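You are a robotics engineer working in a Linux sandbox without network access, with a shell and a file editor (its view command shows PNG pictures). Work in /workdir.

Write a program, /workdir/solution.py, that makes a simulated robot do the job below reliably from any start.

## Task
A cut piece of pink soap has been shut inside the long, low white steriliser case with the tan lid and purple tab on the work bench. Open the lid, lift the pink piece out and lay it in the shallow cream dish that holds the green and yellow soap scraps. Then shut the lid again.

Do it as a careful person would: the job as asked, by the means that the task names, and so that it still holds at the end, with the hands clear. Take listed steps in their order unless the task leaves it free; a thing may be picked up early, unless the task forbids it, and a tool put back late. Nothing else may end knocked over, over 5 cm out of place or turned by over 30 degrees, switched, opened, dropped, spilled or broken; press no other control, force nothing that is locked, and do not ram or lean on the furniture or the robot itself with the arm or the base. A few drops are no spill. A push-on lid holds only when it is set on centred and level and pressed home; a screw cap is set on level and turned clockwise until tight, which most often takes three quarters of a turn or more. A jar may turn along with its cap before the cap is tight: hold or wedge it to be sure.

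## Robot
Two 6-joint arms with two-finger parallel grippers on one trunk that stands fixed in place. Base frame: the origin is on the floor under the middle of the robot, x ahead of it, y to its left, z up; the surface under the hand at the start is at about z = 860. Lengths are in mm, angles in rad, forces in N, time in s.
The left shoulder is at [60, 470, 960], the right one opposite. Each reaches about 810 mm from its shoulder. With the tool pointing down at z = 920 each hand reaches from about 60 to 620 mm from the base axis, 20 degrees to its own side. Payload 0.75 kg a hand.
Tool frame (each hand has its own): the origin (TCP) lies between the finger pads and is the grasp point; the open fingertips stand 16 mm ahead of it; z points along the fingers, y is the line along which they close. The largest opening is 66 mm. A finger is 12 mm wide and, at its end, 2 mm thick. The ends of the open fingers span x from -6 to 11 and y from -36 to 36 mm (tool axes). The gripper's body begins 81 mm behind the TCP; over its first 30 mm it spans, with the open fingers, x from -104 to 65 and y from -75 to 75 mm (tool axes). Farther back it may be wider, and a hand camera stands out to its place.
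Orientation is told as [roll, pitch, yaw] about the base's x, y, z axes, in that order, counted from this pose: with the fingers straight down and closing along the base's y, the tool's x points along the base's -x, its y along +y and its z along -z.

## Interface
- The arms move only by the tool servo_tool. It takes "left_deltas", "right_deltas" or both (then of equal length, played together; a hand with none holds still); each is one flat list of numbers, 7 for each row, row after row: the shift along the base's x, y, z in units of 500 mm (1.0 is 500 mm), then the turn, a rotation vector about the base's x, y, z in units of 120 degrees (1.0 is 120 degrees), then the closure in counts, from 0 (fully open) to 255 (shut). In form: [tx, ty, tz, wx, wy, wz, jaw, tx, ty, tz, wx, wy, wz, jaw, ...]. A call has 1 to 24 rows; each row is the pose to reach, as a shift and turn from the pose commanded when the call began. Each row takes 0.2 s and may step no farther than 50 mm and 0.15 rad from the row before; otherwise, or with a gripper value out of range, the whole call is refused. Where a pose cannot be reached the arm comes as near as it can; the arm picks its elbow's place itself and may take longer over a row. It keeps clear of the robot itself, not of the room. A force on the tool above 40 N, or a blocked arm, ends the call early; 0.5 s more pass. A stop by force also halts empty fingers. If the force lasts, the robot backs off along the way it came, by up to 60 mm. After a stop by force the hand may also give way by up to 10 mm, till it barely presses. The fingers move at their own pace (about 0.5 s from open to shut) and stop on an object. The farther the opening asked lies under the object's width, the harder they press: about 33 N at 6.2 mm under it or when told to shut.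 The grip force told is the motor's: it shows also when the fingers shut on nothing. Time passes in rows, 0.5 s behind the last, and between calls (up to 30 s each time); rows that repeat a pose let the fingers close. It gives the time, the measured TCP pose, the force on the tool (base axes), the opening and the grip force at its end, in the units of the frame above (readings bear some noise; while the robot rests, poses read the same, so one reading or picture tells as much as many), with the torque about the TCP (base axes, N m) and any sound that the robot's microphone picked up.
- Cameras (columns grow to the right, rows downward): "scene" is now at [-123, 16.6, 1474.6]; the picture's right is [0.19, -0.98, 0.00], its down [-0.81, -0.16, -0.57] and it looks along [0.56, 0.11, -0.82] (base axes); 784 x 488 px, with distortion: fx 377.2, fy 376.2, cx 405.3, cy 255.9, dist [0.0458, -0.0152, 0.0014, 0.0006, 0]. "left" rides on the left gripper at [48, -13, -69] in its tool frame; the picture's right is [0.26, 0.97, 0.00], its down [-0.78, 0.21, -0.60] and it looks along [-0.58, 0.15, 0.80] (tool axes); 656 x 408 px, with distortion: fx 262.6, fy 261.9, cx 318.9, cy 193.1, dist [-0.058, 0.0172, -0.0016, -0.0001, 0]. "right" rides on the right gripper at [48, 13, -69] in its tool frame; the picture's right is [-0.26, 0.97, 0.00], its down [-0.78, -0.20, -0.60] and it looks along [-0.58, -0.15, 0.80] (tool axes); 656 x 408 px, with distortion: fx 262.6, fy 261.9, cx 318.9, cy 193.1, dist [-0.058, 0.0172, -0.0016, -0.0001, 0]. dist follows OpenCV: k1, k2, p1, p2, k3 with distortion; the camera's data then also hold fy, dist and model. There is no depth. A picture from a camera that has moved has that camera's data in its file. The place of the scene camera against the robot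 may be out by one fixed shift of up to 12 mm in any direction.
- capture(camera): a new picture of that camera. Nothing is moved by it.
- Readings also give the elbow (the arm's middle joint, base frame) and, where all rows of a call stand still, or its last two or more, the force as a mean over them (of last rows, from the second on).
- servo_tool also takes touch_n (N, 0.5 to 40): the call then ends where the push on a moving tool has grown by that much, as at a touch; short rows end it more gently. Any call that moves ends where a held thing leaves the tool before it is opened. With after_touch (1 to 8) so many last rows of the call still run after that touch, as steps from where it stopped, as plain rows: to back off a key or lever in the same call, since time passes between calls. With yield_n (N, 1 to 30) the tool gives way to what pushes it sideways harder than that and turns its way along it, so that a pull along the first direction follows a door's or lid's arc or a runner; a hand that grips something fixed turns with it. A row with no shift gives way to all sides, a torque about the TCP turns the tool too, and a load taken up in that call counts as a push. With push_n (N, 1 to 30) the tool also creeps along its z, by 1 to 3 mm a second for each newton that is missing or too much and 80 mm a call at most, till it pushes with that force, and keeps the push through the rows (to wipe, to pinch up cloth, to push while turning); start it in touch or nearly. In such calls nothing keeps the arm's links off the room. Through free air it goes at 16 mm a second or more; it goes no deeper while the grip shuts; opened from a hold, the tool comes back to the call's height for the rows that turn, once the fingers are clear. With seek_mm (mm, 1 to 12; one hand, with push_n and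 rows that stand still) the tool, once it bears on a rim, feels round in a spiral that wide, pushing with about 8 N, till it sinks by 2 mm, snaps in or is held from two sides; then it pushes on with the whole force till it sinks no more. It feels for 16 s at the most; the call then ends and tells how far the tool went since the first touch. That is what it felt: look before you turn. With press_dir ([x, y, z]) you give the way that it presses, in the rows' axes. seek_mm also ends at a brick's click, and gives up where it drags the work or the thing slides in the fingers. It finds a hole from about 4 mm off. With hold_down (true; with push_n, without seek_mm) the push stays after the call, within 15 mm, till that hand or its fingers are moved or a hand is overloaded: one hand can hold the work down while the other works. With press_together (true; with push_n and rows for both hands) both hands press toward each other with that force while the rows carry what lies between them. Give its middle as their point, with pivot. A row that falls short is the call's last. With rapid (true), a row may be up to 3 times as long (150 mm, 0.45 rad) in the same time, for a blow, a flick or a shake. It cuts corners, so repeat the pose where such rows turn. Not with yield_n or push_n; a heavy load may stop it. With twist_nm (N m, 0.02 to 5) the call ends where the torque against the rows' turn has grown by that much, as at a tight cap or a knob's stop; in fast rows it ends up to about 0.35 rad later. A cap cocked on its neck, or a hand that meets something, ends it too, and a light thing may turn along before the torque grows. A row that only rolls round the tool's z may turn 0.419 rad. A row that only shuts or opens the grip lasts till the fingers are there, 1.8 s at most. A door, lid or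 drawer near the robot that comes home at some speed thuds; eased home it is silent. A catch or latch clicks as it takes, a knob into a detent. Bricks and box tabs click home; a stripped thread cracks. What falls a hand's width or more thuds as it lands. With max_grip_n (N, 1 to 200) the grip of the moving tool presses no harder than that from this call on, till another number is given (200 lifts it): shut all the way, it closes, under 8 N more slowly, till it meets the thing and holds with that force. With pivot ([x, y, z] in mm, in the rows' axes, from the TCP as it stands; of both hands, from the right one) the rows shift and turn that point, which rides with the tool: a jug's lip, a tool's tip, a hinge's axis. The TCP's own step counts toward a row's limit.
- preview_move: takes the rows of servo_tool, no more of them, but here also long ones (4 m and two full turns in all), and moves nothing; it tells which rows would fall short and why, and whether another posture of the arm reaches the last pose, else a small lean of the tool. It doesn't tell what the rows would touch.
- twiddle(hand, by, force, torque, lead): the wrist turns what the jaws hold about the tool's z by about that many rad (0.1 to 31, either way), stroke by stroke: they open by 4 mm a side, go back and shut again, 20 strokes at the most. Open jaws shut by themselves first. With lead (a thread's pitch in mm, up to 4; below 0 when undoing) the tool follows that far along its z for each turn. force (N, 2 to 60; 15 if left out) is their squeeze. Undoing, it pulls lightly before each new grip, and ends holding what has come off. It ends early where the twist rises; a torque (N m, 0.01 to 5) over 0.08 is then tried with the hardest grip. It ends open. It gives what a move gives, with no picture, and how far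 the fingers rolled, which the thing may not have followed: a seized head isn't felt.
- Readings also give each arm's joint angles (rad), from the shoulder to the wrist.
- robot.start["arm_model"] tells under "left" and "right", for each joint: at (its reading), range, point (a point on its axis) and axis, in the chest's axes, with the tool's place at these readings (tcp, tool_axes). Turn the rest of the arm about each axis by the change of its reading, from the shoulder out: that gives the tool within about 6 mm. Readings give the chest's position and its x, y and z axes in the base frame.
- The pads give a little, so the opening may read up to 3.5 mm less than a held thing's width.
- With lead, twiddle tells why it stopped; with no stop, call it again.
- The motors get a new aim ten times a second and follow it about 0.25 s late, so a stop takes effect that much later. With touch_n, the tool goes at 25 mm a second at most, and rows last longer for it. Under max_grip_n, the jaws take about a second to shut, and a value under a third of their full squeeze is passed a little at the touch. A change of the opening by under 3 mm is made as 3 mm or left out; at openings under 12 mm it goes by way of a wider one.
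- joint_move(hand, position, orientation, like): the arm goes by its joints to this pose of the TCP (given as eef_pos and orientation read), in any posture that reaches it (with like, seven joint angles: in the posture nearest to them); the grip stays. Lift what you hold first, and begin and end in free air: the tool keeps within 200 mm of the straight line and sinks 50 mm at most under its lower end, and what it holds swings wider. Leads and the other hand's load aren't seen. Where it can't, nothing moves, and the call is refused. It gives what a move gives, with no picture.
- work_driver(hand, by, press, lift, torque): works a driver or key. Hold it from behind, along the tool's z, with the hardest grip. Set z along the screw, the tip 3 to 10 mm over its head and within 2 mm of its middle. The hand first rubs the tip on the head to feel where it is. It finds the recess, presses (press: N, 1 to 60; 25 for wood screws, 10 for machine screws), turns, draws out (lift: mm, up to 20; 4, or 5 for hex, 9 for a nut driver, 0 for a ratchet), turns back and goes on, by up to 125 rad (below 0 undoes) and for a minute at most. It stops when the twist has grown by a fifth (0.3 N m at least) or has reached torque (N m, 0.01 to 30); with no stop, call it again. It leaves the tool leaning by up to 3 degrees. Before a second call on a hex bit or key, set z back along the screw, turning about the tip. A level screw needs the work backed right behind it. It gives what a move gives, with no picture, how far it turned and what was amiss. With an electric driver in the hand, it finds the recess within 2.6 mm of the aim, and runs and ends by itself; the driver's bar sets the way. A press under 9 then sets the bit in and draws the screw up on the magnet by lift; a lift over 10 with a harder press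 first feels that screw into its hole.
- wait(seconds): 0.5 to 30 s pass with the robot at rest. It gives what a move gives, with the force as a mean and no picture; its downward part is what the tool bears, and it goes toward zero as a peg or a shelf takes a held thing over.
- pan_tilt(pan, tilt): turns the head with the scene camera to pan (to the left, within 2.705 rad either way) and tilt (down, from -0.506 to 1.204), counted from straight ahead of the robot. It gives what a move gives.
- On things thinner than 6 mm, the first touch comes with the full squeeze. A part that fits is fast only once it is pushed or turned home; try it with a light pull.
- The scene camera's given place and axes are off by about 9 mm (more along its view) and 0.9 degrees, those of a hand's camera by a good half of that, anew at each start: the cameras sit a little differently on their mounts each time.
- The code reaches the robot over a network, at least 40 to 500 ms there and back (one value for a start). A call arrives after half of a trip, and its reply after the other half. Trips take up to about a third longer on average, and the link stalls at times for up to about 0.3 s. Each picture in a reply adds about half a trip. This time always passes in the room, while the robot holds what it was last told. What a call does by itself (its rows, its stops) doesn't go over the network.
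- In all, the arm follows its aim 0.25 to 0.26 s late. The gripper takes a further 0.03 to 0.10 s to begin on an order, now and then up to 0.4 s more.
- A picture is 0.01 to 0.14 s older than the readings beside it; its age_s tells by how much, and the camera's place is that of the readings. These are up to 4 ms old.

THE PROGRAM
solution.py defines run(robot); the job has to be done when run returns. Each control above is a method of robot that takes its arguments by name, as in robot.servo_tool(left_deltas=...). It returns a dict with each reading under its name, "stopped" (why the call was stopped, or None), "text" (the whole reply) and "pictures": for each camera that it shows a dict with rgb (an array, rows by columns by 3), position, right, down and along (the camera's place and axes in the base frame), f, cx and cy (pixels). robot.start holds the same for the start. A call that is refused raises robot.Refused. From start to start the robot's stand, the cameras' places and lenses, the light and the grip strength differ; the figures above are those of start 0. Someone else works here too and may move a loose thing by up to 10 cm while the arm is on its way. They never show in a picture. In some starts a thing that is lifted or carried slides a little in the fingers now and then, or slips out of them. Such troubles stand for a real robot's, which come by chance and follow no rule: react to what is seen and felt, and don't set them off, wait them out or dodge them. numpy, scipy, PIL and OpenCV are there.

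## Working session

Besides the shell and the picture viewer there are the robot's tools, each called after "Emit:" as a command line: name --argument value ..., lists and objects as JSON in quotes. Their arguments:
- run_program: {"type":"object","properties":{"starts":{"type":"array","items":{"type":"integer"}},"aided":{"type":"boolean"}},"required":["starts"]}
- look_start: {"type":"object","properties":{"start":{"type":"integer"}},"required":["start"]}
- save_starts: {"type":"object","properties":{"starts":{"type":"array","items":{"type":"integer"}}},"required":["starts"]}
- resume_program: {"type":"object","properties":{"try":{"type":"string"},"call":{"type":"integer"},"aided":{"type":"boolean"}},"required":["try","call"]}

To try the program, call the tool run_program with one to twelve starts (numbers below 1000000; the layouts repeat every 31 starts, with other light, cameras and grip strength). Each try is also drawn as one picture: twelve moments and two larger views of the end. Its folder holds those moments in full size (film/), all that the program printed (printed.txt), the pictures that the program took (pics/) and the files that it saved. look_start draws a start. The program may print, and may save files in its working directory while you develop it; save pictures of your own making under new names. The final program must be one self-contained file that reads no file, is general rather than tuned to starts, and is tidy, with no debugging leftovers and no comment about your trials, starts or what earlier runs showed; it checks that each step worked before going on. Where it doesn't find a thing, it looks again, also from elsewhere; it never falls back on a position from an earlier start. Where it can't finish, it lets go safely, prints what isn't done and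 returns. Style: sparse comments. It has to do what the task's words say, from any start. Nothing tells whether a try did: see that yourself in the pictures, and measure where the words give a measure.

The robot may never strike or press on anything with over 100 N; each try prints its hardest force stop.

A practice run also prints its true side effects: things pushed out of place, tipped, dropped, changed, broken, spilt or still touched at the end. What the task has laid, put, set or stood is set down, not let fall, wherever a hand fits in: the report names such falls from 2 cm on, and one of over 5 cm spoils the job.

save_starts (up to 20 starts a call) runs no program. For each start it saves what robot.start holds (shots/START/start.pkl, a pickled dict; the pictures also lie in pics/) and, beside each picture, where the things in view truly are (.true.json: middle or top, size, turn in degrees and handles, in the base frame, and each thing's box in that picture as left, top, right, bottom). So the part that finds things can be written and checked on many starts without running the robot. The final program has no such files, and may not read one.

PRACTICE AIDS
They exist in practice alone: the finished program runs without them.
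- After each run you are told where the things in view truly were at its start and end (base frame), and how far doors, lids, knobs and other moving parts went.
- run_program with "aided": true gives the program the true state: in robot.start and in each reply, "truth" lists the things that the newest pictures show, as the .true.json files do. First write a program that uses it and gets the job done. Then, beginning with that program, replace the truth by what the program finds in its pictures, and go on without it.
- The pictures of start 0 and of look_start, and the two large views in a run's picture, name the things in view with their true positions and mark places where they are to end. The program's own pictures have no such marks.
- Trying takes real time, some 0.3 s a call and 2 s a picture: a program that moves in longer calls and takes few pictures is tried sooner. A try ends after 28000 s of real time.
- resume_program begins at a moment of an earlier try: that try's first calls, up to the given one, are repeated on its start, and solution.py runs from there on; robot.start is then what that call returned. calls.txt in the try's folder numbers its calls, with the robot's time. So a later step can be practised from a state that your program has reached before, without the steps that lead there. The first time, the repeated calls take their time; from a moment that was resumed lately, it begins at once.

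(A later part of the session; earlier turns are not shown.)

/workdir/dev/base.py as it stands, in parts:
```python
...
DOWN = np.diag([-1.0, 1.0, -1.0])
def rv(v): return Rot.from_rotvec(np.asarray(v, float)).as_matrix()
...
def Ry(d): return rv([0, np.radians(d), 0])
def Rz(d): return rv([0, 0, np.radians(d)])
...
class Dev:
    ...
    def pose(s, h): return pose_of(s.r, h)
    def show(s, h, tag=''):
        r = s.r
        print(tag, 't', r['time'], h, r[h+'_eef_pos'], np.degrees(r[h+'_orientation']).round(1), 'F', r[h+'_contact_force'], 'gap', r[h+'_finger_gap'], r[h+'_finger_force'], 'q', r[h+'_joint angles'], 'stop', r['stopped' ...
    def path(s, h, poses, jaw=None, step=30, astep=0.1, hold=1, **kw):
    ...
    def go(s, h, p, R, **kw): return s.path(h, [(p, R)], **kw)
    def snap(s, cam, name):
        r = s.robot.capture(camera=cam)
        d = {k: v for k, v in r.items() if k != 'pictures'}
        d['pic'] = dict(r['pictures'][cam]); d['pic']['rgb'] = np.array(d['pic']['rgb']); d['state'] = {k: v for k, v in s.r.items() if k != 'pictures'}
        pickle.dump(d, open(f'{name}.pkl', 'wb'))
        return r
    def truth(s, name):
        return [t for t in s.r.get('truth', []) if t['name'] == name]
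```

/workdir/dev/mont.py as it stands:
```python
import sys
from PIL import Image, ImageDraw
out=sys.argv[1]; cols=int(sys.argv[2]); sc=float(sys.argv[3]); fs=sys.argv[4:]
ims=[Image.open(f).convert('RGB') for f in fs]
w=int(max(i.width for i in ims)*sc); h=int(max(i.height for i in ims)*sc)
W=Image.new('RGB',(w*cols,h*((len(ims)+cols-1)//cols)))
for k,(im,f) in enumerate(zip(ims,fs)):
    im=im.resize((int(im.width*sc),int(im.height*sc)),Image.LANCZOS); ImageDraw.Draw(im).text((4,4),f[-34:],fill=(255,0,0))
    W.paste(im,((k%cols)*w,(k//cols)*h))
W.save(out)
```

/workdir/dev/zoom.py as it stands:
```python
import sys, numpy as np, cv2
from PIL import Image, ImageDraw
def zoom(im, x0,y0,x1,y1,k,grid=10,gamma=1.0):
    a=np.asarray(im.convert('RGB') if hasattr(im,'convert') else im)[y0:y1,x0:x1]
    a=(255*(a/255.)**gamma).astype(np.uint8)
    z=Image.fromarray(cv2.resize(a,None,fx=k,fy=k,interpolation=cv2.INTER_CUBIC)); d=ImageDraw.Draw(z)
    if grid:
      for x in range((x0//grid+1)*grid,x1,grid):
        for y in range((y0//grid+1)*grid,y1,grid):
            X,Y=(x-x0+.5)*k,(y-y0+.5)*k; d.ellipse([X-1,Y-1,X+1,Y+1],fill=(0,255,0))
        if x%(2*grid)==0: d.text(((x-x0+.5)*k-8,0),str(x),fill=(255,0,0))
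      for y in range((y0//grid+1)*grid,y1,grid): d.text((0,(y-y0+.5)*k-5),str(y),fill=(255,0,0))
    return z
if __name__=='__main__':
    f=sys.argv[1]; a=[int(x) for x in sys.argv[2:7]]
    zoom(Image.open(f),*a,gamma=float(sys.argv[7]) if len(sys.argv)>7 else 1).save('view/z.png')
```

View /workdir/view/m.png

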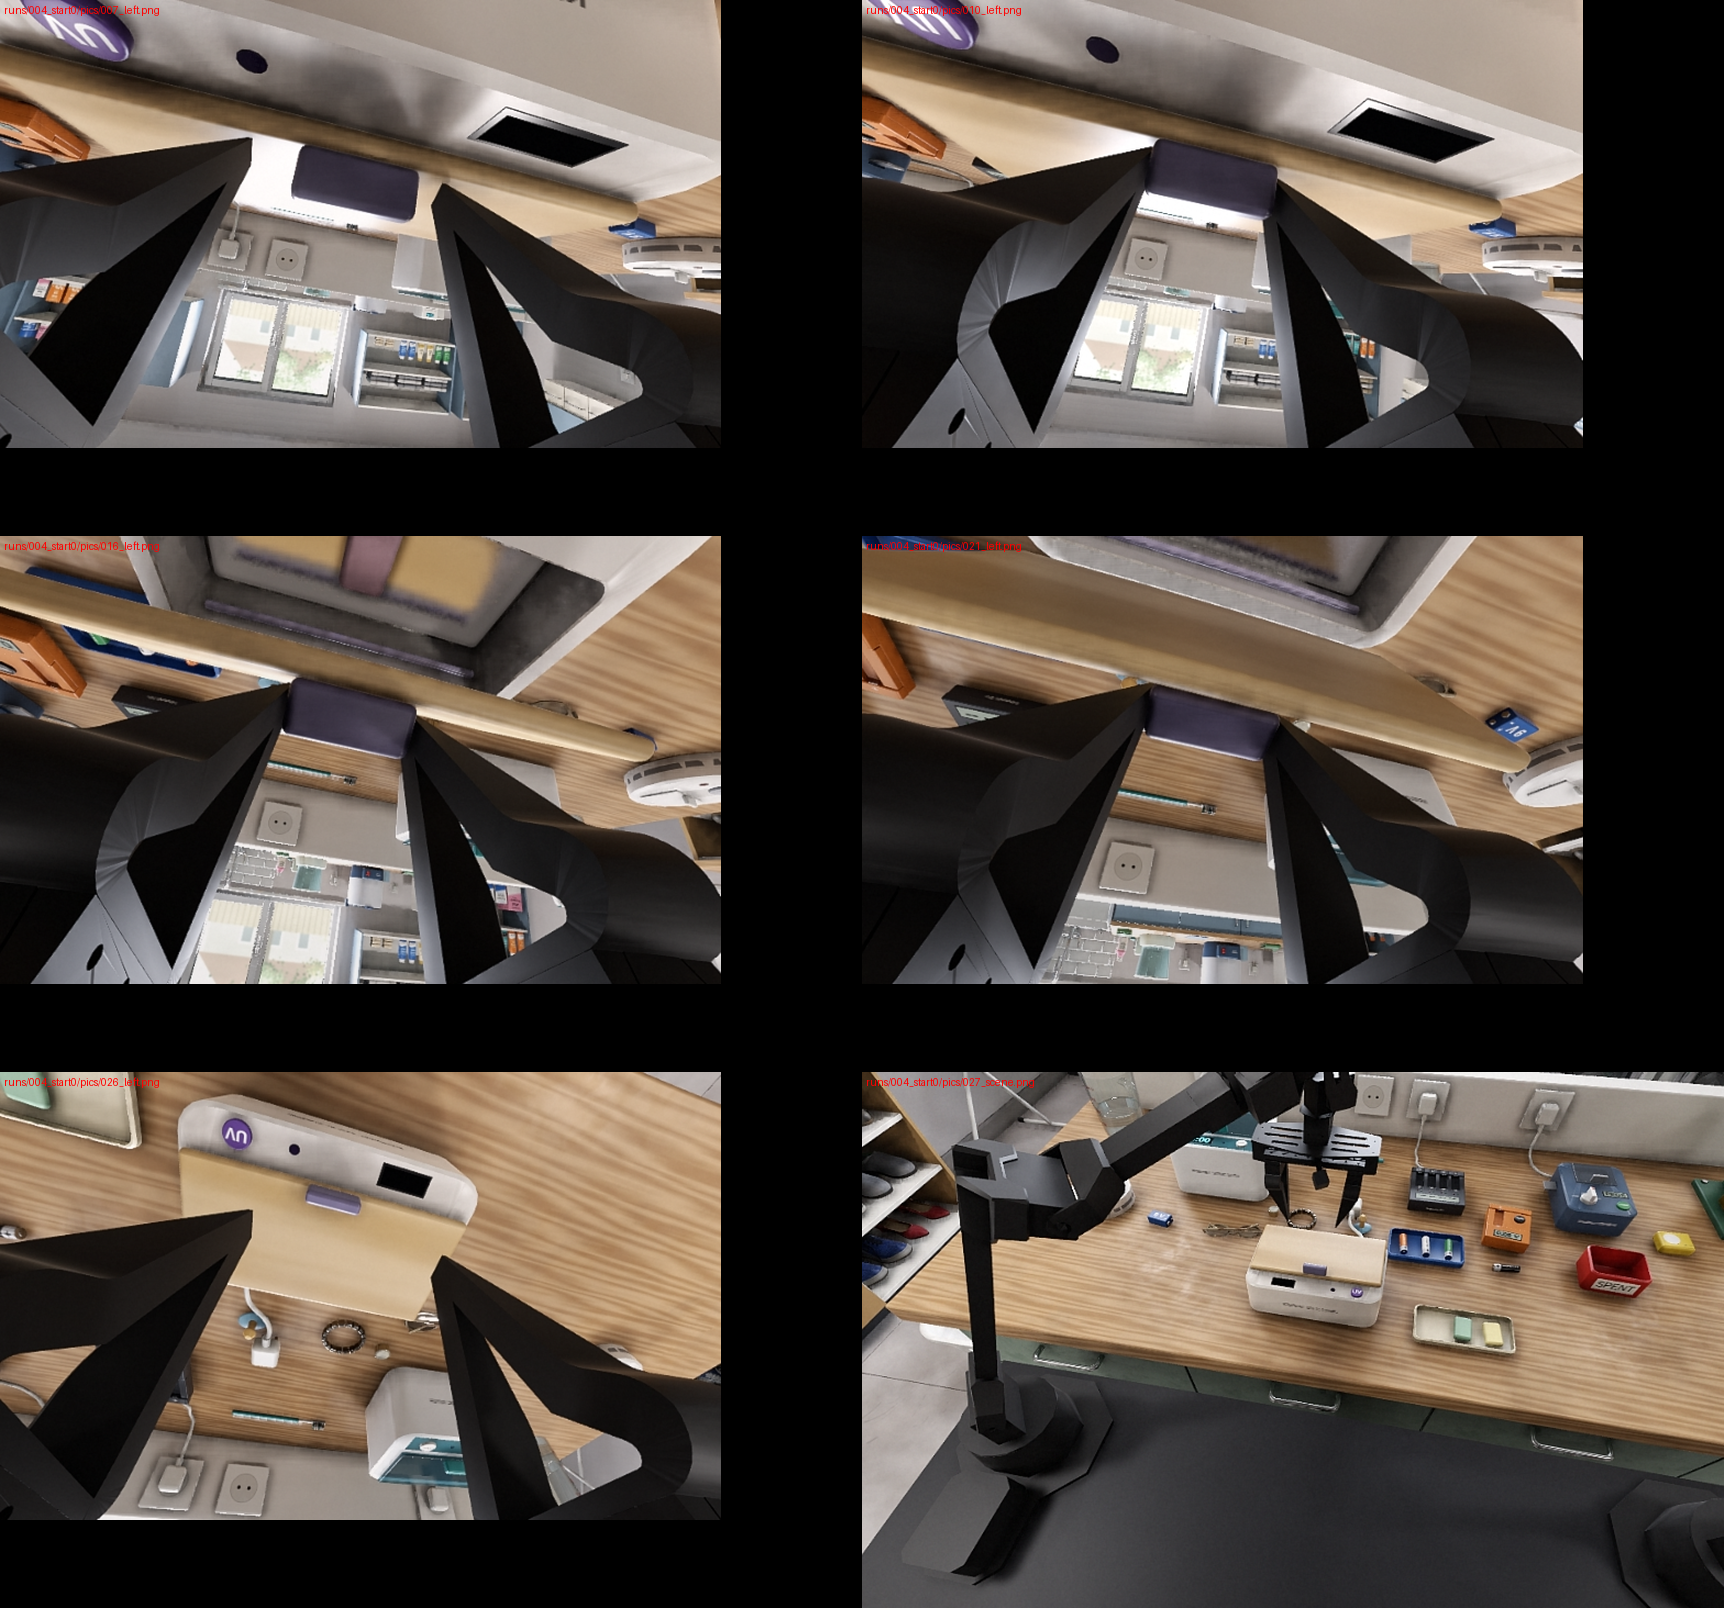

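```bash
cd /workdir; tail -8 runs/004_start0/calls.txt; cat > dev/e3.py <<'EOF'
def run(robot):
    d = Dev(robot); d.jaw['left'] = 255
    H = np.array([490,100,938]) + [3, -2.5, -1.5]
    def at(a, tilt, back=0):
        R = Ry(-tilt) @ DOWN
        return H + Ry(a) @ np.array([-111, 0, 17.]) - R[:, 2] * (7 + back), R
    def lid(tag):
        r = d.snap('scene', tag); print(tag, [t['now'] for t in r['truth'] if 'lid' in t['name']], [(t['centre'],t['size'],t['yaw'],t['tilt']) for t in r['truth'] if t['name']=='uv steriliser box' or 'soap' in t['name'] and t['centre'][1]>-50], [t['name'] for t in r['truth'] if t['centre'][1]>0 and t['centre'][0]<490])
    lid('s0')
    d.go('left', *d.pose('left'), jaw=0, hold=4); d.show('left'); print([k for k in d.r['text'].split('\n') if not k.startswith(('left_', 'right_', 'chest', 'head'))])
    lid('s1')
    robot.wait(seconds=2); lid('s2')
EOF
cat dev/base.py dev/e3.py > solution.py
```

```text
15 24.5 s servo_tool
16 26.2 s servo_tool
17 26.5 s capture
18 29.2 s servo_tool
19 30.5 s servo_tool
20 32.5 s servo_tool
21 32.8 s capture
22 33.5 s capture
```

Emit:
resume_program --try "004_start0" --call 16 --aided true

```text
start 0: the program ran to its end; ended at 33 s after 5 calls; force stops 0; side effects: none; picture: runs/005_start0/film.png
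truly, at the start (base frame, mm): uv steriliser lid middle [430.0, 100.0, 939.0], turned to -0.0 degrees (shut 0.0, open 105.0); soap scrap dish middle [370.0, -170.0, 867.0], turned 90.0 degrees; uv steriliser start button middle [357.0, 25.0, 934.0], slid to -0.0 (shut 0.0, open 3.0); uv steriliser box middle [416.0, 100.0, 897.0], turned -90.0 degrees; soap scrap middle [370.0, -170.0, 868.0], turned -93.0 degrees; soap scrap middle [367.0, -220.0, 868.0], turned -85.0 degrees; uv steriliser box cord middle [530.0, 75.0, 877.0]; rechargeable battery middle [570.0, -55.0, 870.0], turned -174.0 degrees; rechargeable battery middle [570.0, -100.0, 870.0], turned -177.0 degrees; battery tray middle [570.0, -100.0, 868.0], turned -90.0 degrees; rechargeable battery middle [570.0, -145.0, 870.0], turned -180.0 degrees; battery middle [540.0, -255.0, 867.0], turned 95.0 degrees; reading glasses middle [550.0, 300.0, 868.0], turned 98.0 degrees; baby soother middle [610.0, 35.0, 878.0], turned 110.0 degrees
truly, at the end (base frame, mm): uv steriliser lid middle [476.0, 96.0, 997.0], turned to 74.4 degrees (shut 0.0, open 105.0); soap scrap middle [431.0, 97.0, 883.0], turned 90.0 degrees; soap scrap dish middle [370.0, -170.0, 867.0], turned 90.0 degrees; uv steriliser box middle [417.0, 97.0, 897.0], turned -90.0 degrees; uv steriliser start button middle [358.0, 22.0, 934.0], slid to -0.0 (shut 0.0, open 3.0); uv steriliser box cord middle [531.0, 72.0, 877.0]; uv steriliser box plug middle [640.0, 60.0, 881.0], turned -87.0 degrees; baby soother middle [610.0, 35.0, 878.0], turned 110.0 degrees; link bracelet middle [610.0, 165.0, 865.0], turned 90.0 degrees; rechargeable battery middle [570.0, -55.0, 870.0], turned -174.0 degrees; furred tap aerator middle [625.0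, 230.0, 866.0], turned 90.0 degrees; rechargeable battery middle [570.0, -100.0, 870.0], turned -177.0 degrees; reading glasses middle [550.0, 300.0, 868.0], turned 98.0 degrees; battery tray middle [570.0, -100.0, 868.0], turned -90.0 degrees; ultrasonic cleaner start button middle [675.0, 302.0, 980.0], slid to -0.0 (shut 0.0, open 3.0); rechargeable battery middle [570.0, -145.0, 870.0], turned -180.0 degrees
truly, parts that move: uv steriliser lid turns from 0 (shut) to 105 (open) degrees: -0 at the start, -0 to 74.4 on the way, 74.4 at the end; uv steriliser start button slides from 0 (shut) to 3 (open) mm: -0 at the start, -0 to -0 on the way, -0 at the end; bench inner left top drawer slides from 0 (shut) to 347 (open) mm: 0 at the start, 0 to 0 on the way, 0 at the end; ultrasonic cleaner start button slides from 0 (shut) to 3 (open) mm: -0 at the start, -0 to -0 on the way, -0 at the end
s0 [74.4] [([431.0, 97.0, 883.0], [30.0, 48.0, 11.0], 90.0, 0), ([417.0, 97.0, 897.0], [235.0, 150.0, 74.0], -90.0, 0)] ['uv steriliser lid', 'soap scrap', 'uv steriliser box', 'uv steriliser start button']
 t 29.2 left [478.8, 96.5, 1055.1] [ -0.1 -13.8   0. ] F [-12.4, 12.0, -9.2] gap 65.7 0.0 q [0.787, 0.74, 0.0, 0.464, -0.171, 1.763, 0.74] stop None
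['time: 29.2', "left joints allow a turn about the tool's z of: [3.665, -2.269]"]
s1 [74.4] [([431.0, 97.0, 883.0], [30.0, 48.0, 11.0], 90.0, 0), ([417.0, 97.0, 897.0], [235.0, 150.0, 74.0], -90.0, 0)] ['uv steriliser lid', 'soap scrap', 'uv steriliser box', 'uv steriliser start button']
s2 [74.4] [([431.0, 97.0, 883.0], [30.0, 48.0, 11.0], 90.0, 0), ([417.0, 97.0, 897.0], [235.0, 150.0, 74.0], -90.0, 0)] ['uv steriliser lid', 'soap scrap', 'uv steriliser box', 'uv steriliser start button']
```

```bash
cd /workdir; cat >> dev/base.py <<'EOF'
def extra(r): return [k for k in r['text'].split('\n') if not k.startswith(('left_', 'right_', 'chest', 'head', 'time')) and 'joints allow' not in k]
EOF
cat > dev/e3.py <<'EOF'
def run(robot):
    d = Dev(robot); d.jaw['left'] = 255
    H = np.array([490,100,938]) + [3, -2.5, -1.5]
    def at(a, tilt, back=0):
        R = Ry(-tilt) @ DOWN
        return H + Ry(a) @ np.array([-111, 0, 17.]) - R[:, 2] * (7 + back), R
    def lid(tag, cam='left'):
        r = d.snap(cam, tag); print(tag, [t['now'] for t in r['truth'] if 'lid' in t['name']], [(t['centre'],t['yaw'],t['tilt']) for t in r['truth'] if t['name']=='uv steriliser box' or 'soap' in t['name'] and t['centre'][1]>-50])
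    d.path('left', [at(80,18), at(86,22)]); d.show('left', at(86,22)[0])
    d.path('left', [at(92,27), at(99,32)]); d.show('left', at(99,32)[0]); print(extra(d.r))
    lid('s0')
    d.go('left', *d.pose('left'), jaw=0, hold=4); d.show('left')
    p, R = d.pose('left')
    d.go('left', p + [-15,0,25], R); lid('s1')
    d.go('left', p + [-50,0,55], R); lid('s2')
    d.go('left', [370,100,1060], Ry(-10)@DOWN); d.show('left'); lid('s3')
    d.go('left', [385,100,1000], Ry(-25)@DOWN); d.show('left'); lid('s4')
    d.go('left', [410,100,945], Ry(-27)@DOWN); d.show('left'); lid('s5')
    d.go('right', [330,-250,960], Rz(90)@DOWN); d.show('right'); lid('s6','right'); lid('s7','scene')
EOF
cat dev/base.py dev/e3.py > solution.py
```

```text
(no output)
```

Emit:
resume_program --try "004_start0" --call 16 --aided true

```text
start 0: the program ran to its end; ended at 48 s after 17 calls; force stops 0; side effects: uv lid is still touched; picture: runs/006_start0/film.png
truly, at the start (base frame, mm): uv steriliser lid middle [430.0, 100.0, 939.0], turned to -0.0 degrees (shut 0.0, open 105.0); soap scrap dish middle [370.0, -170.0, 867.0], turned 90.0 degrees; uv steriliser start button middle [357.0, 25.0, 934.0], slid to -0.0 (shut 0.0, open 3.0); uv steriliser box middle [416.0, 100.0, 897.0], turned -90.0 degrees; soap scrap middle [370.0, -170.0, 868.0], turned -93.0 degrees; soap scrap middle [367.0, -220.0, 868.0], turned -85.0 degrees; uv steriliser box cord middle [530.0, 75.0, 877.0]; rechargeable battery middle [570.0, -55.0, 870.0], turned -174.0 degrees; rechargeable battery middle [570.0, -100.0, 870.0], turned -177.0 degrees; battery tray middle [570.0, -100.0, 868.0], turned -90.0 degrees; rechargeable battery middle [570.0, -145.0, 870.0], turned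 -180.0 degrees; battery middle [540.0, -255.0, 867.0], turned 95.0 degrees; reading glasses middle [550.0, 300.0, 868.0], turned 98.0 degrees; baby soother middle [610.0, 35.0, 878.0], turned 110.0 degrees
truly, at the end (base frame, mm): uv steriliser lid middle [442.0, 97.0, 939.0], turned to -0.0 degrees (shut 0.0, open 105.0); soap scrap dish middle [370.0, -170.0, 867.0], turned 90.0 degrees; uv steriliser box middle [428.0, 97.0, 897.0], turned -89.0 degrees; uv steriliser start button middle [371.0, 21.0, 934.0], slid to -0.0 (shut 0.0, open 3.0); soap scrap middle [367.0, -220.0, 868.0], turned -85.0 degrees; soap scrap middle [370.0, -170.0, 868.0], turned -93.0 degrees; uv steriliser box cord middle [537.0, 72.0, 877.0]; baby soother middle [610.0, 35.0, 878.0], turned 110.0 degrees; battery middle [540.0, -255.0, 867.0], turned 95.0 degrees; link bracelet middle [610.0, 165.0, 865.0], turned 90.0 degrees; rechargeable battery middle [570.0, -55.0, 870.0], turned -174.0 degrees; uv steriliser box plug middle [644.0, 60.0, 881.0], turned -86.0 degrees; bench inner left top drawer middle [425.0, 90.0, 706.0], slid to 0.0 (shut 0.0, open 347.0); reading glasses middle [550.0, 300.0, 868.0], turned 98.0 degrees; rechargeable battery middle [570.0, -100.0, 870.0], turned -177.0 degrees; battery tray middle [570.0, -100.0, 868.0], turned -90.0 degrees
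truly, parts that move: uv steriliser lid turns from 0 (shut) to 105 (open) degrees: -0 at the start, -0 to 81.6 on the way, -0 at the end; uv steriliser start button slides from 0 (shut) to 3 (open) mm: -0 at the start, -0 to -0 on the way, -0 at the end; ultrasonic cleaner start button slides from 0 (shut) to 3 (open) mm: -0 at the start, -0 to -0 on the way, -0 at the end; ultrasonic cleaner lid turns from 0 (shut) to 105 (open) degrees: -0 at the start, -0 to -0 on the way, -0 at the end; bench inner left top drawer slides from 0 (shut) to 347 (open) mm: 0 at the start, 0 to 0 on the way, 0 at the end
[ 499.59337411   97.5        1054.90575661] t 27.6 left [501.8, 96.6, 1054.9] [  0.  -22.   -0.6] F [15.5, -17.2, 17.4] gap 39.9 23.6 q [0.792, 0.682, 0.0, 0.602, -0.267, 1.578, 0.742] stop None
[ 523.44549256   97.5        1049.41035657] t 29.1 left [523.0, 97.5, 1051.7] [ -0.4 -32.1   0.2] F [12.7, -15.8, 15.6] gap 39.9 23.6 q [0.806, 0.602, 0.0, 0.812, -0.401, 1.335, 0.824] stop None
[]
s0 [72.1, -0.0] [([458.0, 96.0, 889.0], 91.0, 11), ([437.0, 96.0, 907.0], -89.0, 11)]
 t 32.1 left [523.1, 97.4, 1051.3] [ -0.4 -32.2   0.2] F [7.7, -9.4, 5.9] gap 65.8 0.0 q [0.806, 0.6, 0.0, 0.815, -0.401, 1.332, 0.824] stop None
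s1 [-0.0] [([455.0, 96.0, 883.0], 90.0, 0), ([428.0, 97.0, 897.0], -89.0, 0)]
s2 [-0.0] [([455.0, 96.0, 883.0], 90.0, 0), ([428.0, 97.0, 897.0], -89.0, 0)]
 t 37.9 left [368.2, 100.4, 1066.2] [  0.3 -11.    0.5] F [13.6, -17.4, 5.6] gap 65.8 0.1 q [0.941, 0.361, 0.0, 1.066, -0.159, 1.606, 0.935] stop None
s3 [-0.0] [([455.0, 96.0, 883.0], 90.0, 0), ([428.0, 97.0, 897.0], -89.0, 0)]
 t 40.1 left [382.0, 103.2, 999.9] [ -0.1 -24.5   0.1] F [10.9, -15.6, 2.6] gap 65.8 0.0 q [0.993, 0.286, 0.0, 1.45, -0.382, 1.189, 1.1] stop None
s4 [-0.0] [([455.0, 96.0, 883.0], 90.0, 0), ([428.0, 97.0, 897.0], -89.0, 0)]
 t 42.2 left [407.3, 101.0, 963.1] [ -1.8 -28.    0.2] F [0.2, -2.9, 7.9] gap 65.8 0.9 q [0.96, 0.335, 0.0, 1.52, -0.447, 1.014, 1.141] stop None
s5 [-0.0] [([455.0, 96.0, 883.0], 90.0, 0), ([428.0, 97.0, 897.0], -89.0, 0)]
 t 47.0 right [327.0, -251.3, 964.9] [ 0.6 -1.  89.8] F [0.3, -0.6, 5.5] gap 65.9 0.0 q [0.674, 0.002, 0.0, 1.892, 0.019, 1.246, -0.901] stop None
s6 [-0.0] [([455.0, 96.0, 883.0], 90.0, 0), ([428.0, 97.0, 897.0], -89.0, 0)]
s7 [-0.0] [([428.0, 97.0, 897.0], -89.0, 0)]
```

```bash
cd /workdir; ls runs/006_start0/pics/*.png runs/006_start0/film; python3 dev/mont.py view/m.png 2 1.0 $(ls runs/006_start0/pics/*.png | sed -n '4p;$p') $(ls runs/006_start0/film/*.png | sed -n '1,2p')
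```

```text
runs/006_start0/pics/025_left.png
runs/006_start0/pics/029_left.png
runs/006_start0/pics/031_left.png
runs/006_start0/pics/034_left.png
runs/006_start0/pics/036_left.png
runs/006_start0/pics/038_left.png
runs/006_start0/pics/041_right.png
runs/006_start0/pics/042_scene.png

runs/006_start0/film:
00_25s.png
01_25s.png
02_32s.png
03_32s.png
04_38s.png
05_38s.png
06_47s.png
07_47s.png
08_48s.png
09_48s.png
10_48s.png
11_48s.png
```

View /workdir/view/m.png

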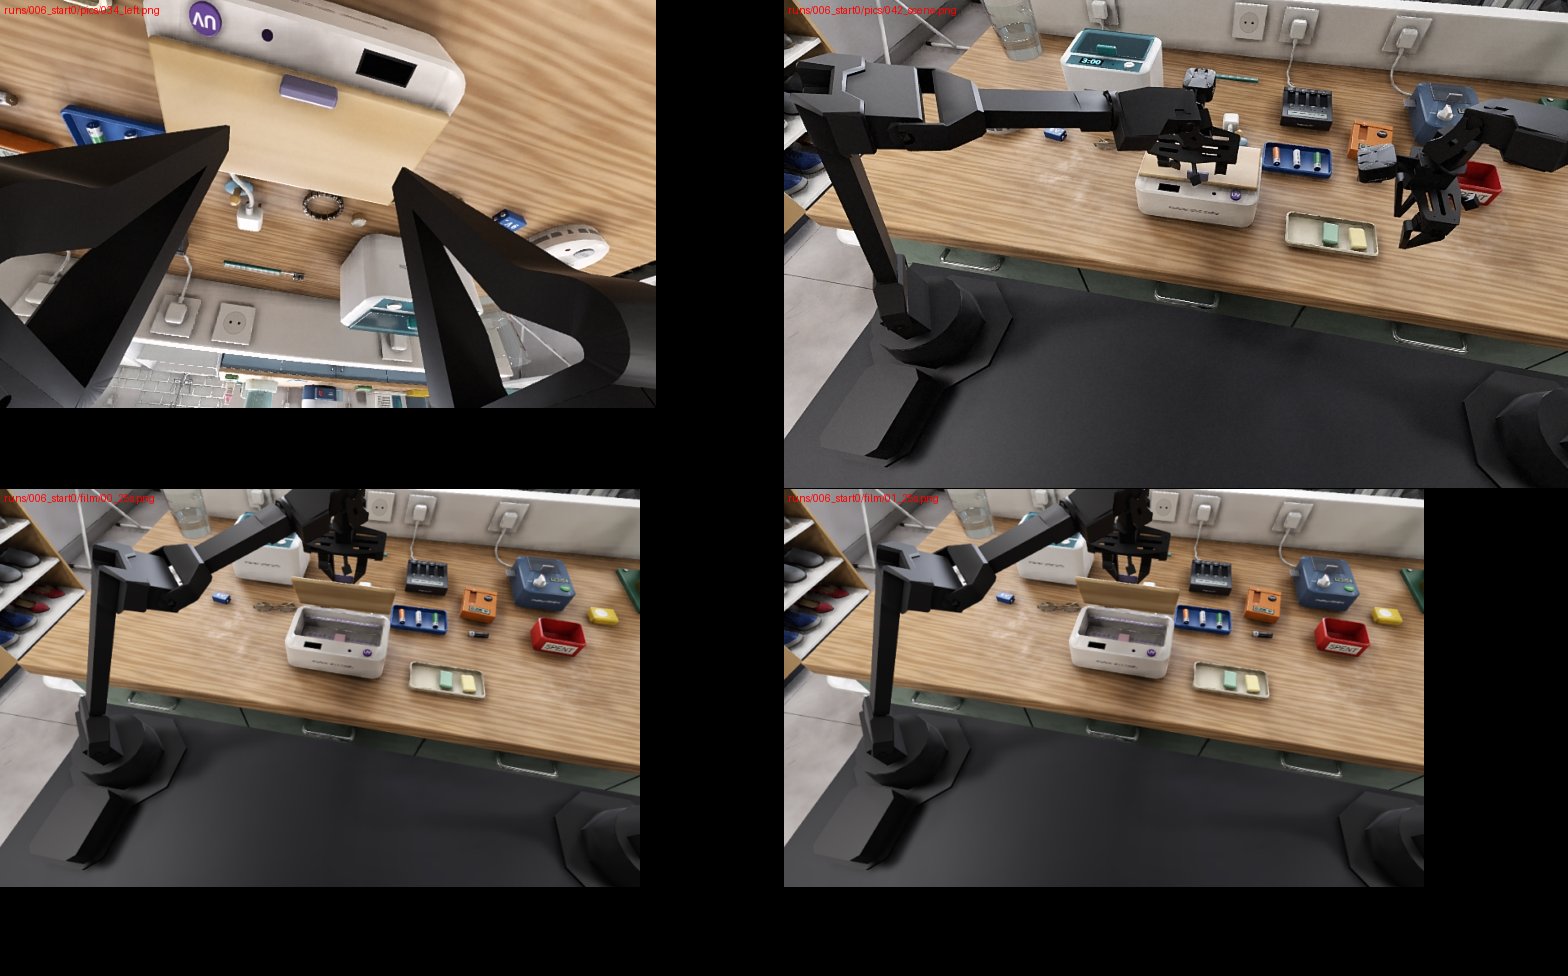

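```bash
cd /workdir; python3 - <<'EOF'
import sys; sys.path.insert(0,'dev')
from zoom import *
W=Image.new('RGB',(1400,900))
W.paste(zoom(Image.open('runs/006_start0/pics/025_left.png'),160,0,510,230,2,0,.7),(0,0))
W.paste(zoom(Image.open('runs/004_start0/pics/021_left.png'),160,0,510,230,2,0,.7),(700,0))
W.paste(zoom(Image.open('runs/006_start0/pics/042_scene.png'),560,110,730,255,3,0,.6),(0,460))
W.paste(zoom(Image.open('runs/005_start0/pics/'+sorted(f for f in __import__('os').listdir('runs/005_start0/pics') if f.endswith('png'))[-1]),320,70,520,240,3,0,.8).resize((520,440)),(700,460))
W.save('view/z.png')
EOF
```

```text
(no output)
```

View /workdir/view/z.png

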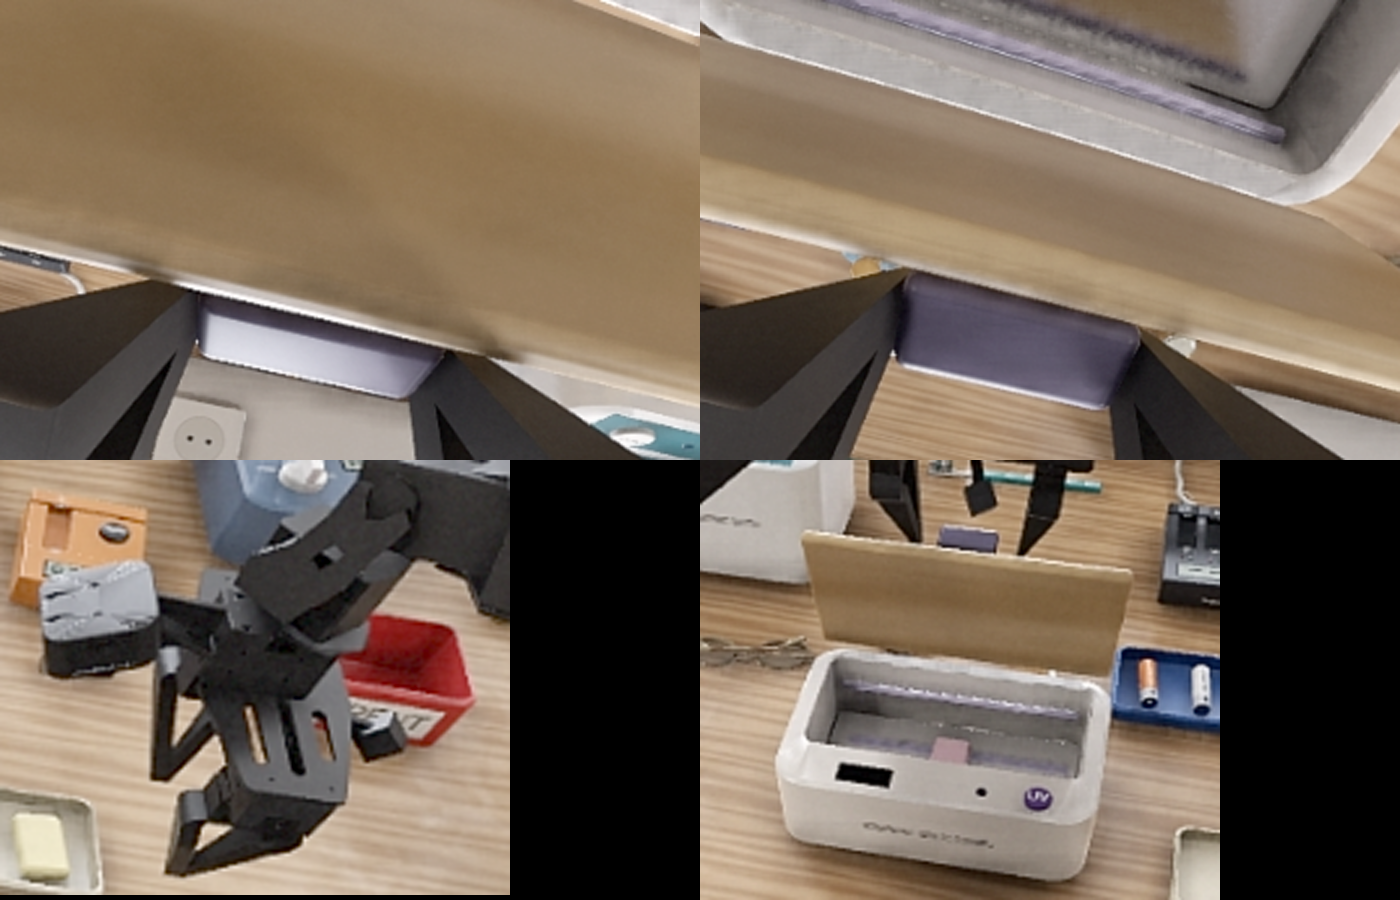

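```bash
cd /workdir; cat > dev/e4.py <<'EOF'
def run(robot):
    log = []
    class Spy:
        start = robot.start
        def servo_tool(s, **kw):
            r = robot.servo_tool(**kw); log.append((kw, {k: v for k, v in r.items() if k not in ('pictures', 'truth', 'text')})); return r
        def capture(s, **kw): return robot.capture(**kw)
    d = Dev(Spy())
    tab = np.array(d.truth('uv steriliser lid')[0]['handles'][0])
    dish = np.array(d.truth('soap scrap dish')[0]['centre'])
    rng = np.random.default_rng(int(tab[0] + tab[1]))
    F = Rz(-180) @ DOWN
    d.go('right', dish + [-30, -20, 130], DOWN); d.snap('right', 'r0')
    d.go('right', dish + [-30, -20, 130], DOWN, jaw=255, hold=4); d.snap('right', 'r1')
    d.go('right', [300, -400, 1100], DOWN, jaw=0)
    d.go('left', tab + [-30, 0, 130], DOWN); d.snap('left', 'l0')
    d.go('left', tab + [-30, 0, 130], DOWN, jaw=255, hold=4); d.snap('left', 'l1')
    d.path('left', [(tab + [-30, 0, 120], Rz(-90) @ DOWN), (tab + [-60, 0, 100], Ry(-35) @ Rz(-179) @ DOWN)], jaw=0, astep=0.14); d.show('left'); d.snap('left', 'l2')
    d.go('left', tab + [-28, 0, 40], Ry(-35) @ F); d.show('left'); d.snap('left', 'l3')
    c = tab + [-20, 0, 70]
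    for i in range(14):
        s = [25, 8, 3][i % 3]
        d.go('left', c + rng.normal(size=3) * s * .6, rv(rng.normal(size=3) * s * .003) @ Ry(-30) @ F, hold=1 + i % 2)
        c = c * 0.0 + tab + [-20, 0, 70]
    d.go('left', tab + [30, 0, 70], Ry(-30) @ F); d.show('left'); d.snap('left', 'l4')
    d.go('left', tab + [120, 0, 110], Ry(-32) @ F); d.show('left'); d.snap('left', 'l5')
    pickle.dump((log, {k: v for k, v in robot.start.items() if k != 'pictures'}), open('log.pkl', 'wb'))
EOF
cat dev/base.py dev/e4.py > solution.py
```

```text
(no output)
```

Emit:
run_program --starts '[1,2,3,5]' --aided true

```text
start 1: the program ran to its end; ended at 43 s after 32 calls; force stops 0; side effects: none; picture: runs/007_start1/film.png
truly, at the start (base frame, mm): uv steriliser lid middle [430.0, 50.0, 939.0], turned to -0.0 degrees (shut 0.0, open 105.0); soap scrap dish middle [370.0, -220.0, 867.0], turned 90.0 degrees; uv steriliser start button middle [357.0, -25.0, 934.0], slid to -0.0 (shut 0.0, open 3.0); uv steriliser box middle [416.0, 50.0, 897.0], turned -90.0 degrees; soap scrap middle [370.0, -220.0, 868.0], turned -93.0 degrees; soap scrap middle [367.0, -270.0, 868.0], turned -85.0 degrees; uv steriliser box cord middle [530.0, 25.0, 877.0]; rechargeable battery middle [570.0, -150.0, 870.0], turned -177.0 degrees; rechargeable battery middle [570.0, -105.0, 870.0], turned -174.0 degrees; reading glasses middle [550.0, 250.0, 868.0], turned 98.0 degrees; battery tray middle [570.0, -150.0, 868.0], turned -90.0 degrees; rechargeable battery middle [570.0, -195.0, 870.0], turned -180.0 degrees; battery middle [540.0, -305.0, 867.0], turned 95.0 degrees; link bracelet middle [610.0, 115.0, 865.0], turned 90.0 degrees
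truly, at the end (base frame, mm): uv steriliser lid middle [430.0, 50.0, 939.0], turned to -0.0 degrees (shut 0.0, open 105.0); soap scrap dish middle [370.0, -220.0, 867.0], turned 90.0 degrees; uv steriliser box cord middle [530.0, 25.0, 877.0]; uv steriliser box middle [416.0, 50.0, 897.0], turned -90.0 degrees; uv steriliser start button middle [357.0, -25.0, 934.0], slid to -0.0 (shut 0.0, open 3.0); uv steriliser box plug middle [640.0, 10.0, 881.0], turned -89.0 degrees; baby soother middle [610.0, -15.0, 878.0], turned 110.0 degrees; link bracelet middle [610.0, 115.0, 865.0], turned 90.0 degrees; rechargeable battery middle [570.0, -105.0, 870.0], turned -174.0 degrees; furred tap aerator middle [625.0, 180.0, 866.0], turned 90.0 degrees; soap scrap middle [367.0, -270.0, 868.0], turned -85.0 degrees; reading glasses middle [550.0, 250.0, 868.0], turned 98.0 degrees; rechargeable battery middle [570.0, -150.0, 870.0], turned -177.0 degrees; battery tray middle [570.0, -150.0, 868.0], turned -90.0 degrees; soap scrap middle [370.0, -220.0, 868.0], turned -93.0 degrees; rechargeable battery middle [570.0, -195.0, 870.0], turned -180.0 degrees
truly, parts that move: uv steriliser lid turns from 0 (shut) to 105 (open) degrees: -0 at the start, -0 to -0 on the way, -0 at the end; uv steriliser start button slides from 0 (shut) to 3 (open) mm: -0 at the start, -0 to -0 on the way, -0 at the end; battery test button slides from 0 (shut) to 3 (open) mm: -0 at the start, -0 to -0 on the way, -0 at the end; bench inner right top drawer slides from 0 (shut) to 347 (open) mm: 0 at the start, 0 to 0 on the way, 0 at the end; bench inner left top drawer slides from 0 (shut) to 347 (open) mm: 0 at the start, 0 to 0 on the way, 0 at the end
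 t 18.1 left [320.3, 48.1, 1038.8] [ -2.6  33.2 180. ] F [7.3, -20.6, 4.8] gap 65.9 0.0 q [1.234, 0.342, 0.0, 1.285, -0.572, 1.384, -1.824] stop None
 t 19.8 left [348.3, 50.7, 1002.8] [   1.    35.3 -179.7] F [4.0, -13.2, 3.4] gap 65.9 0.1 q [1.176, 0.34, 0.0, 1.422, -0.609, 1.175, -1.784] stop None
 t 40.6 left [408.1, 52.7, 1039.4] [   1.2   30.7 -179.7] F [-11.5, 17.9, -6.1] gap 65.9 0.0 q [1.035, 0.44, 0.0, 1.115, -0.463, 1.306, -2.051] stop None
 t 42.8 left [500.8, 47.6, 1062.5] [  0.   31.6 179.7] F [-13.2, 16.4, -6.9] gap 65.9 0.1 q [0.899, 0.841, 0.0, 0.328, -0.421, 1.6, -2.342] stop None

start 2: the program ran to its end; ended at 41 s after 32 calls; force stops 0; side effects: none; picture: runs/007_start2/film.png
truly, at the start (base frame, mm): uv steriliser lid middle [480.0, 100.0, 939.0], turned to -0.0 degrees (shut 0.0, open 105.0); soap scrap dish middle [420.0, -170.0, 867.0], turned 90.0 degrees; uv steriliser start button middle [407.0, 25.0, 934.0], slid to -0.0 (shut 0.0, open 3.0); uv steriliser box middle [466.0, 100.0, 897.0], turned -90.0 degrees; soap scrap middle [420.0, -170.0, 868.0], turned -93.0 degrees; soap scrap middle [417.0, -220.0, 868.0], turned -85.0 degrees; uv steriliser box cord middle [580.0, 75.0, 877.0]; rechargeable battery middle [620.0, -100.0, 870.0], turned -177.0 degrees; rechargeable battery middle [620.0, -55.0, 870.0], turned -174.0 degrees; rechargeable battery middle [620.0, -145.0, 870.0], turned -180.0 degrees; battery tray middle [620.0, -100.0, 868.0], turned -90.0 degrees
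truly, at the end (base frame, mm): uv steriliser lid middle [480.0, 100.0, 939.0], turned to -0.0 degrees (shut 0.0, open 105.0); soap scrap dish middle [420.0, -170.0, 867.0], turned 90.0 degrees; uv steriliser box cord middle [580.0, 75.0, 877.0]; uv steriliser box middle [466.0, 100.0, 897.0], turned -90.0 degrees; uv steriliser start button middle [407.0, 25.0, 934.0], slid to -0.0 (shut 0.0, open 3.0); uv steriliser box plug middle [690.0, 60.0, 881.0], turned -89.0 degrees; baby soother middle [660.0, 35.0, 878.0], turned 110.0 degrees; link bracelet middle [660.0, 165.0, 865.0], turned 90.0 degrees; rechargeable battery middle [620.0, -55.0, 870.0], turned -174.0 degrees; furred tap aerator middle [675.0, 230.0, 866.0], turned 90.0 degrees; rechargeable battery middle [620.0, -100.0, 870.0], turned -177.0 degrees; battery tray middle [620.0, -100.0, 868.0], turned -90.0 degrees; reading glasses middle [600.0, 300.0, 868.0], turned 98.0 degrees; rechargeable battery middle [620.0, -145.0, 870.0], turned -180.0 degrees; soap scrap middle [417.0, -220.0, 868.0], turned -85.0 degrees; soap scrap middle [420.0, -170.0, 868.0], turned -93.0 degrees
truly, parts that move: uv steriliser lid turns from 0 (shut) to 105 (open) degrees: -0 at the start, -0 to -0 on the way, -0 at the end; uv steriliser start button slides from 0 (shut) to 3 (open) mm: -0 at the start, -0 to -0 on the way, -0 at the end; battery test button slides from 0 (shut) to 3 (open) mm: -0 at the start, -0 to -0 on the way, -0 at the end; bench inner right top drawer slides from 0 (shut) to 347 (open) mm: 0 at the start, 0 to 0 on the way, 0 at the end; bench inner left top drawer slides from 0 (shut) to 347 (open) mm: 0 at the start, 0 to 0 on the way, 0 at the end
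 t 17.6 left [370.4, 99.0, 1040.8] [  -2.5   32.7 -179.6] F [10.2, -16.8, 3.9] gap 65.9 0.0 q [1.082, 0.251, 0.0, 1.41, -0.548, 1.281, -1.934] stop None
 t 19.1 left [398.5, 101.4, 1010.7] [   1.9   35.9 -179.1] F [2.3, -6.7, 6.4] gap 65.9 0.1 q [1.025, 0.253, 0.0, 1.531, -0.597, 1.059, -1.894] stop None
 t 38.5 left [453.8, 101.0, 1032.4] [   0.8   30.7 -180. ] F [-15.5, 17.0, -8.0] gap 65.9 0.1 q [0.899, 0.387, 0.0, 1.22, -0.433, 1.201, -2.157] stop None
 t 40.4 left [551.2, 99.8, 1064.9] [   0.2   31.7 -180. ] F [-24.0, 22.3, -12.6] gap 65.9 0.1 q [0.763, 0.773, 0.0, 0.452, -0.372, 1.499, -2.431] stop None

start 3: the program ran to its end; ended at 42 s after 32 calls; force stops 0; side effects: none; picture: runs/007_start3/film.png
truly, at the start (base frame, mm): uv steriliser lid middle [430.0, 100.0, 939.0], turned to -0.0 degrees (shut 0.0, open 105.0); soap scrap dish middle [370.0, -170.0, 867.0], turned 90.0 degrees; uv steriliser start button middle [357.0, 25.0, 934.0], slid to -0.0 (shut 0.0, open 3.0); uv steriliser box middle [416.0, 100.0, 897.0], turned -90.0 degrees; soap scrap middle [370.0, -170.0, 868.0], turned -93.0 degrees; soap scrap middle [367.0, -220.0, 868.0], turned -85.0 degrees; uv steriliser box cord middle [530.0, 75.0, 877.0]; rechargeable battery middle [570.0, -100.0, 870.0], turned -177.0 degrees; rechargeable battery middle [570.0, -55.0, 870.0], turned -174.0 degrees; rechargeable battery middle [570.0, -145.0, 870.0], turned -180.0 degrees; battery tray middle [570.0, -100.0, 868.0], turned -90.0 degrees; battery middle [540.0, -255.0, 867.0], turned 95.0 degrees; reading glasses middle [550.0, 300.0, 868.0], turned 98.0 degrees
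truly, at the end (base frame, mm): uv steriliser lid middle [430.0, 100.0, 939.0], turned to -0.0 degrees (shut 0.0, open 105.0); soap scrap dish middle [370.0, -170.0, 867.0], turned 90.0 degrees; uv steriliser box cord middle [530.0, 75.0, 877.0]; uv steriliser box middle [416.0, 100.0, 897.0], turned -90.0 degrees; uv steriliser start button middle [357.0, 25.0, 934.0], slid to -0.0 (shut 0.0, open 3.0); uv steriliser box plug middle [640.0, 60.0, 881.0], turned -89.0 degrees; baby soother middle [610.0, 35.0, 878.0], turned 110.0 degrees; link bracelet middle [610.0, 165.0, 865.0], turned 90.0 degrees; rechargeable battery middle [570.0, -55.0, 870.0], turned -174.0 degrees; furred tap aerator middle [625.0, 230.0, 866.0], turned 90.0 degrees; rechargeable battery middle [570.0, -100.0, 870.0], turned -177.0 degrees; reading glasses middle [550.0, 300.0, 868.0], turned 98.0 degrees; battery tray middle [570.0, -100.0, 868.0], turned -90.0 degrees; soap scrap middle [367.0, -220.0, 868.0], turned -85.0 degrees; rechargeable battery middle [570.0, -145.0, 870.0], turned -180.0 degrees; soap scrap middle [370.0, -170.0, 868.0], turned -93.0 degrees
truly, parts that move: uv steriliser lid turns from 0 (shut) to 105 (open) degrees: -0 at the start, -0 to -0 on the way, -0 at the end; uv steriliser start button slides from 0 (shut) to 3 (open) mm: -0 at the start, -0 to -0 on the way, -0 at the end; battery test button slides from 0 (shut) to 3 (open) mm: -0 at the start, -0 to -0 on the way, -0 at the end; bench inner right top drawer slides from 0 (shut) to 347 (open) mm: 0 at the start, 0 to 0 on the way, 0 at the end; label word dial turns from -60 (shut) to 60 (open) degrees: -0 at the start, -0 to -0 on the way, -0 at the end; bench inner left top drawer slides from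 0 (shut) to 347 (open) mm: 0 at the start, 0 to 0 on the way, 0 at the end
 t 17.9 left [322.5, 97.6, 1045.2] [  -2.2   33.  -179.3] F [7.1, -17.7, 5.2] gap 65.6 0.1 q [1.189, 0.182, 0.0, 1.496, -0.571, 1.319, -1.826] stop None
 t 19.5 left [348.4, 100.7, 1008.1] [   1.6   35.7 -179.7] F [1.9, -4.4, 5.6] gap 65.6 0.0 q [1.129, 0.18, 0.0, 1.642, -0.625, 1.087, -1.784] stop None
 t 39.3 left [407.5, 102.3, 1027.1] [ 1.000e-01  2.980e+01 -1.796e+02] F [-11.3, 14.2, -4.8] gap 65.6 0.1 q [0.977, 0.298, 0.0, 1.368, -0.459, 1.204, -2.051] stop None
 t 41.3 left [500.6, 98.0, 1064.8] [  0.3  31.9 179.8] F [-17.8, 19.7, -11.9] gap 65.6 0.0 q [0.836, 0.529, 0.0, 0.888, -0.41, 1.342, -2.295] stop None

start 5: the program ran to its end; ended at 45 s after 32 calls; force stops 0; side effects: none; picture: runs/007_start5/film.png
truly, at the start (base frame, mm): uv steriliser lid middle [480.0, 100.0, 939.0], turned to -0.0 degrees (shut 0.0, open 105.0); soap scrap dish middle [420.0, -170.0, 867.0], turned 90.0 degrees; uv steriliser start button middle [407.0, 25.0, 934.0], slid to -0.0 (shut 0.0, open 3.0); soap scrap middle [420.0, -170.0, 868.0], turned -93.0 degrees; uv steriliser box middle [466.0, 100.0, 897.0], turned -90.0 degrees; soap scrap middle [417.0, -220.0, 868.0], turned -85.0 degrees; uv steriliser box cord middle [580.0, 75.0, 877.0]
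truly, at the end (base frame, mm): uv steriliser lid middle [480.0, 100.0, 939.0], turned to -0.0 degrees (shut 0.0, open 105.0); soap scrap dish middle [420.0, -170.0, 867.0], turned 90.0 degrees; uv steriliser box cord middle [580.0, 75.0, 877.0]; uv steriliser box middle [466.0, 100.0, 897.0], turned -90.0 degrees; uv steriliser start button middle [407.0, 25.0, 934.0], slid to -0.0 (shut 0.0, open 3.0); uv steriliser box plug middle [690.0, 60.0, 881.0], turned -89.0 degrees; baby soother middle [660.0, 35.0, 878.0], turned 110.0 degrees; link bracelet middle [660.0, 165.0, 865.0], turned 90.0 degrees; rechargeable battery middle [620.0, -55.0, 870.0], turned -174.0 degrees; furred tap aerator middle [675.0, 230.0, 866.0], turned 90.0 degrees; rechargeable battery middle [620.0, -100.0, 870.0], turned -177.0 degrees; battery tray middle [620.0, -100.0, 868.0], turned -90.0 degrees; reading glasses middle [600.0, 300.0, 868.0], turned 98.0 degrees; soap scrap middle [417.0, -220.0, 868.0], turned -85.0 degrees; rechargeable battery middle [620.0, -145.0, 870.0], turned -180.0 degrees; soap scrap middle [420.0, -170.0, 868.0], turned -93.0 degrees
truly, parts that move: uv steriliser lid turns from 0 (shut) to 105 (open) degrees: -0 at the start, -0 to -0 on the way, -0 at the end; uv steriliser start button slides from 0 (shut) to 3 (open) mm: -0 at the start, -0 to -0 on the way, -0 at the end; battery test button slides from 0 (shut) to 3 (open) mm: -0 at the start, -0 to -0 on the way, -0 at the end; bench inner right top drawer slides from 0 (shut) to 347 (open) mm: 0 at the start, 0 to 0 on the way, 0 at the end; bench inner left top drawer slides from 0 (shut) to 347 (open) mm: 0 at the start, 0 to 0 on the way, 0 at the end
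 t 19.1 left [370.5, 97.5, 1042.3] [  -2.2   32.7 -179.7] F [10.1, -16.3, 3.7] gap 65.9 0.2 q [1.082, 0.25, 0.0, 1.407, -0.545, 1.278, -1.939] stop None
 t 20.9 left [397.3, 101.3, 1009.3] [   1.6   35.7 -179.7] F [2.5, -5.0, 6.0] gap 65.9 0.0 q [1.025, 0.251, 0.0, 1.536, -0.592, 1.058, -1.902] stop None
 t 42.4 left [455.7, 101.3, 1029.6] [   0.7   30.7 -179.8] F [-13.2, 14.7, -7.0] gap 65.9 0.0 q [0.895, 0.393, 0.0, 1.222, -0.435, 1.197, -2.154] stop None
 t 44.6 left [550.1, 98.0, 1063.9] [ 1.000e-01  3.200e+01 -1.799e+02] F [-22.9, 20.8, -11.4] gap 65.9 0.0 q [0.77, 0.771, 0.0, 0.461, -0.379, 1.492, -2.423] stop None
```

```bash
cd /workdir; python3 dev/mont.py view/m.png 3 0.8 $(ls runs/007_start2/pics/*.png | tail -n +4) $(ls runs/007_start5/pics/*.png | tail -n 1)
```

```text
(no output)
```

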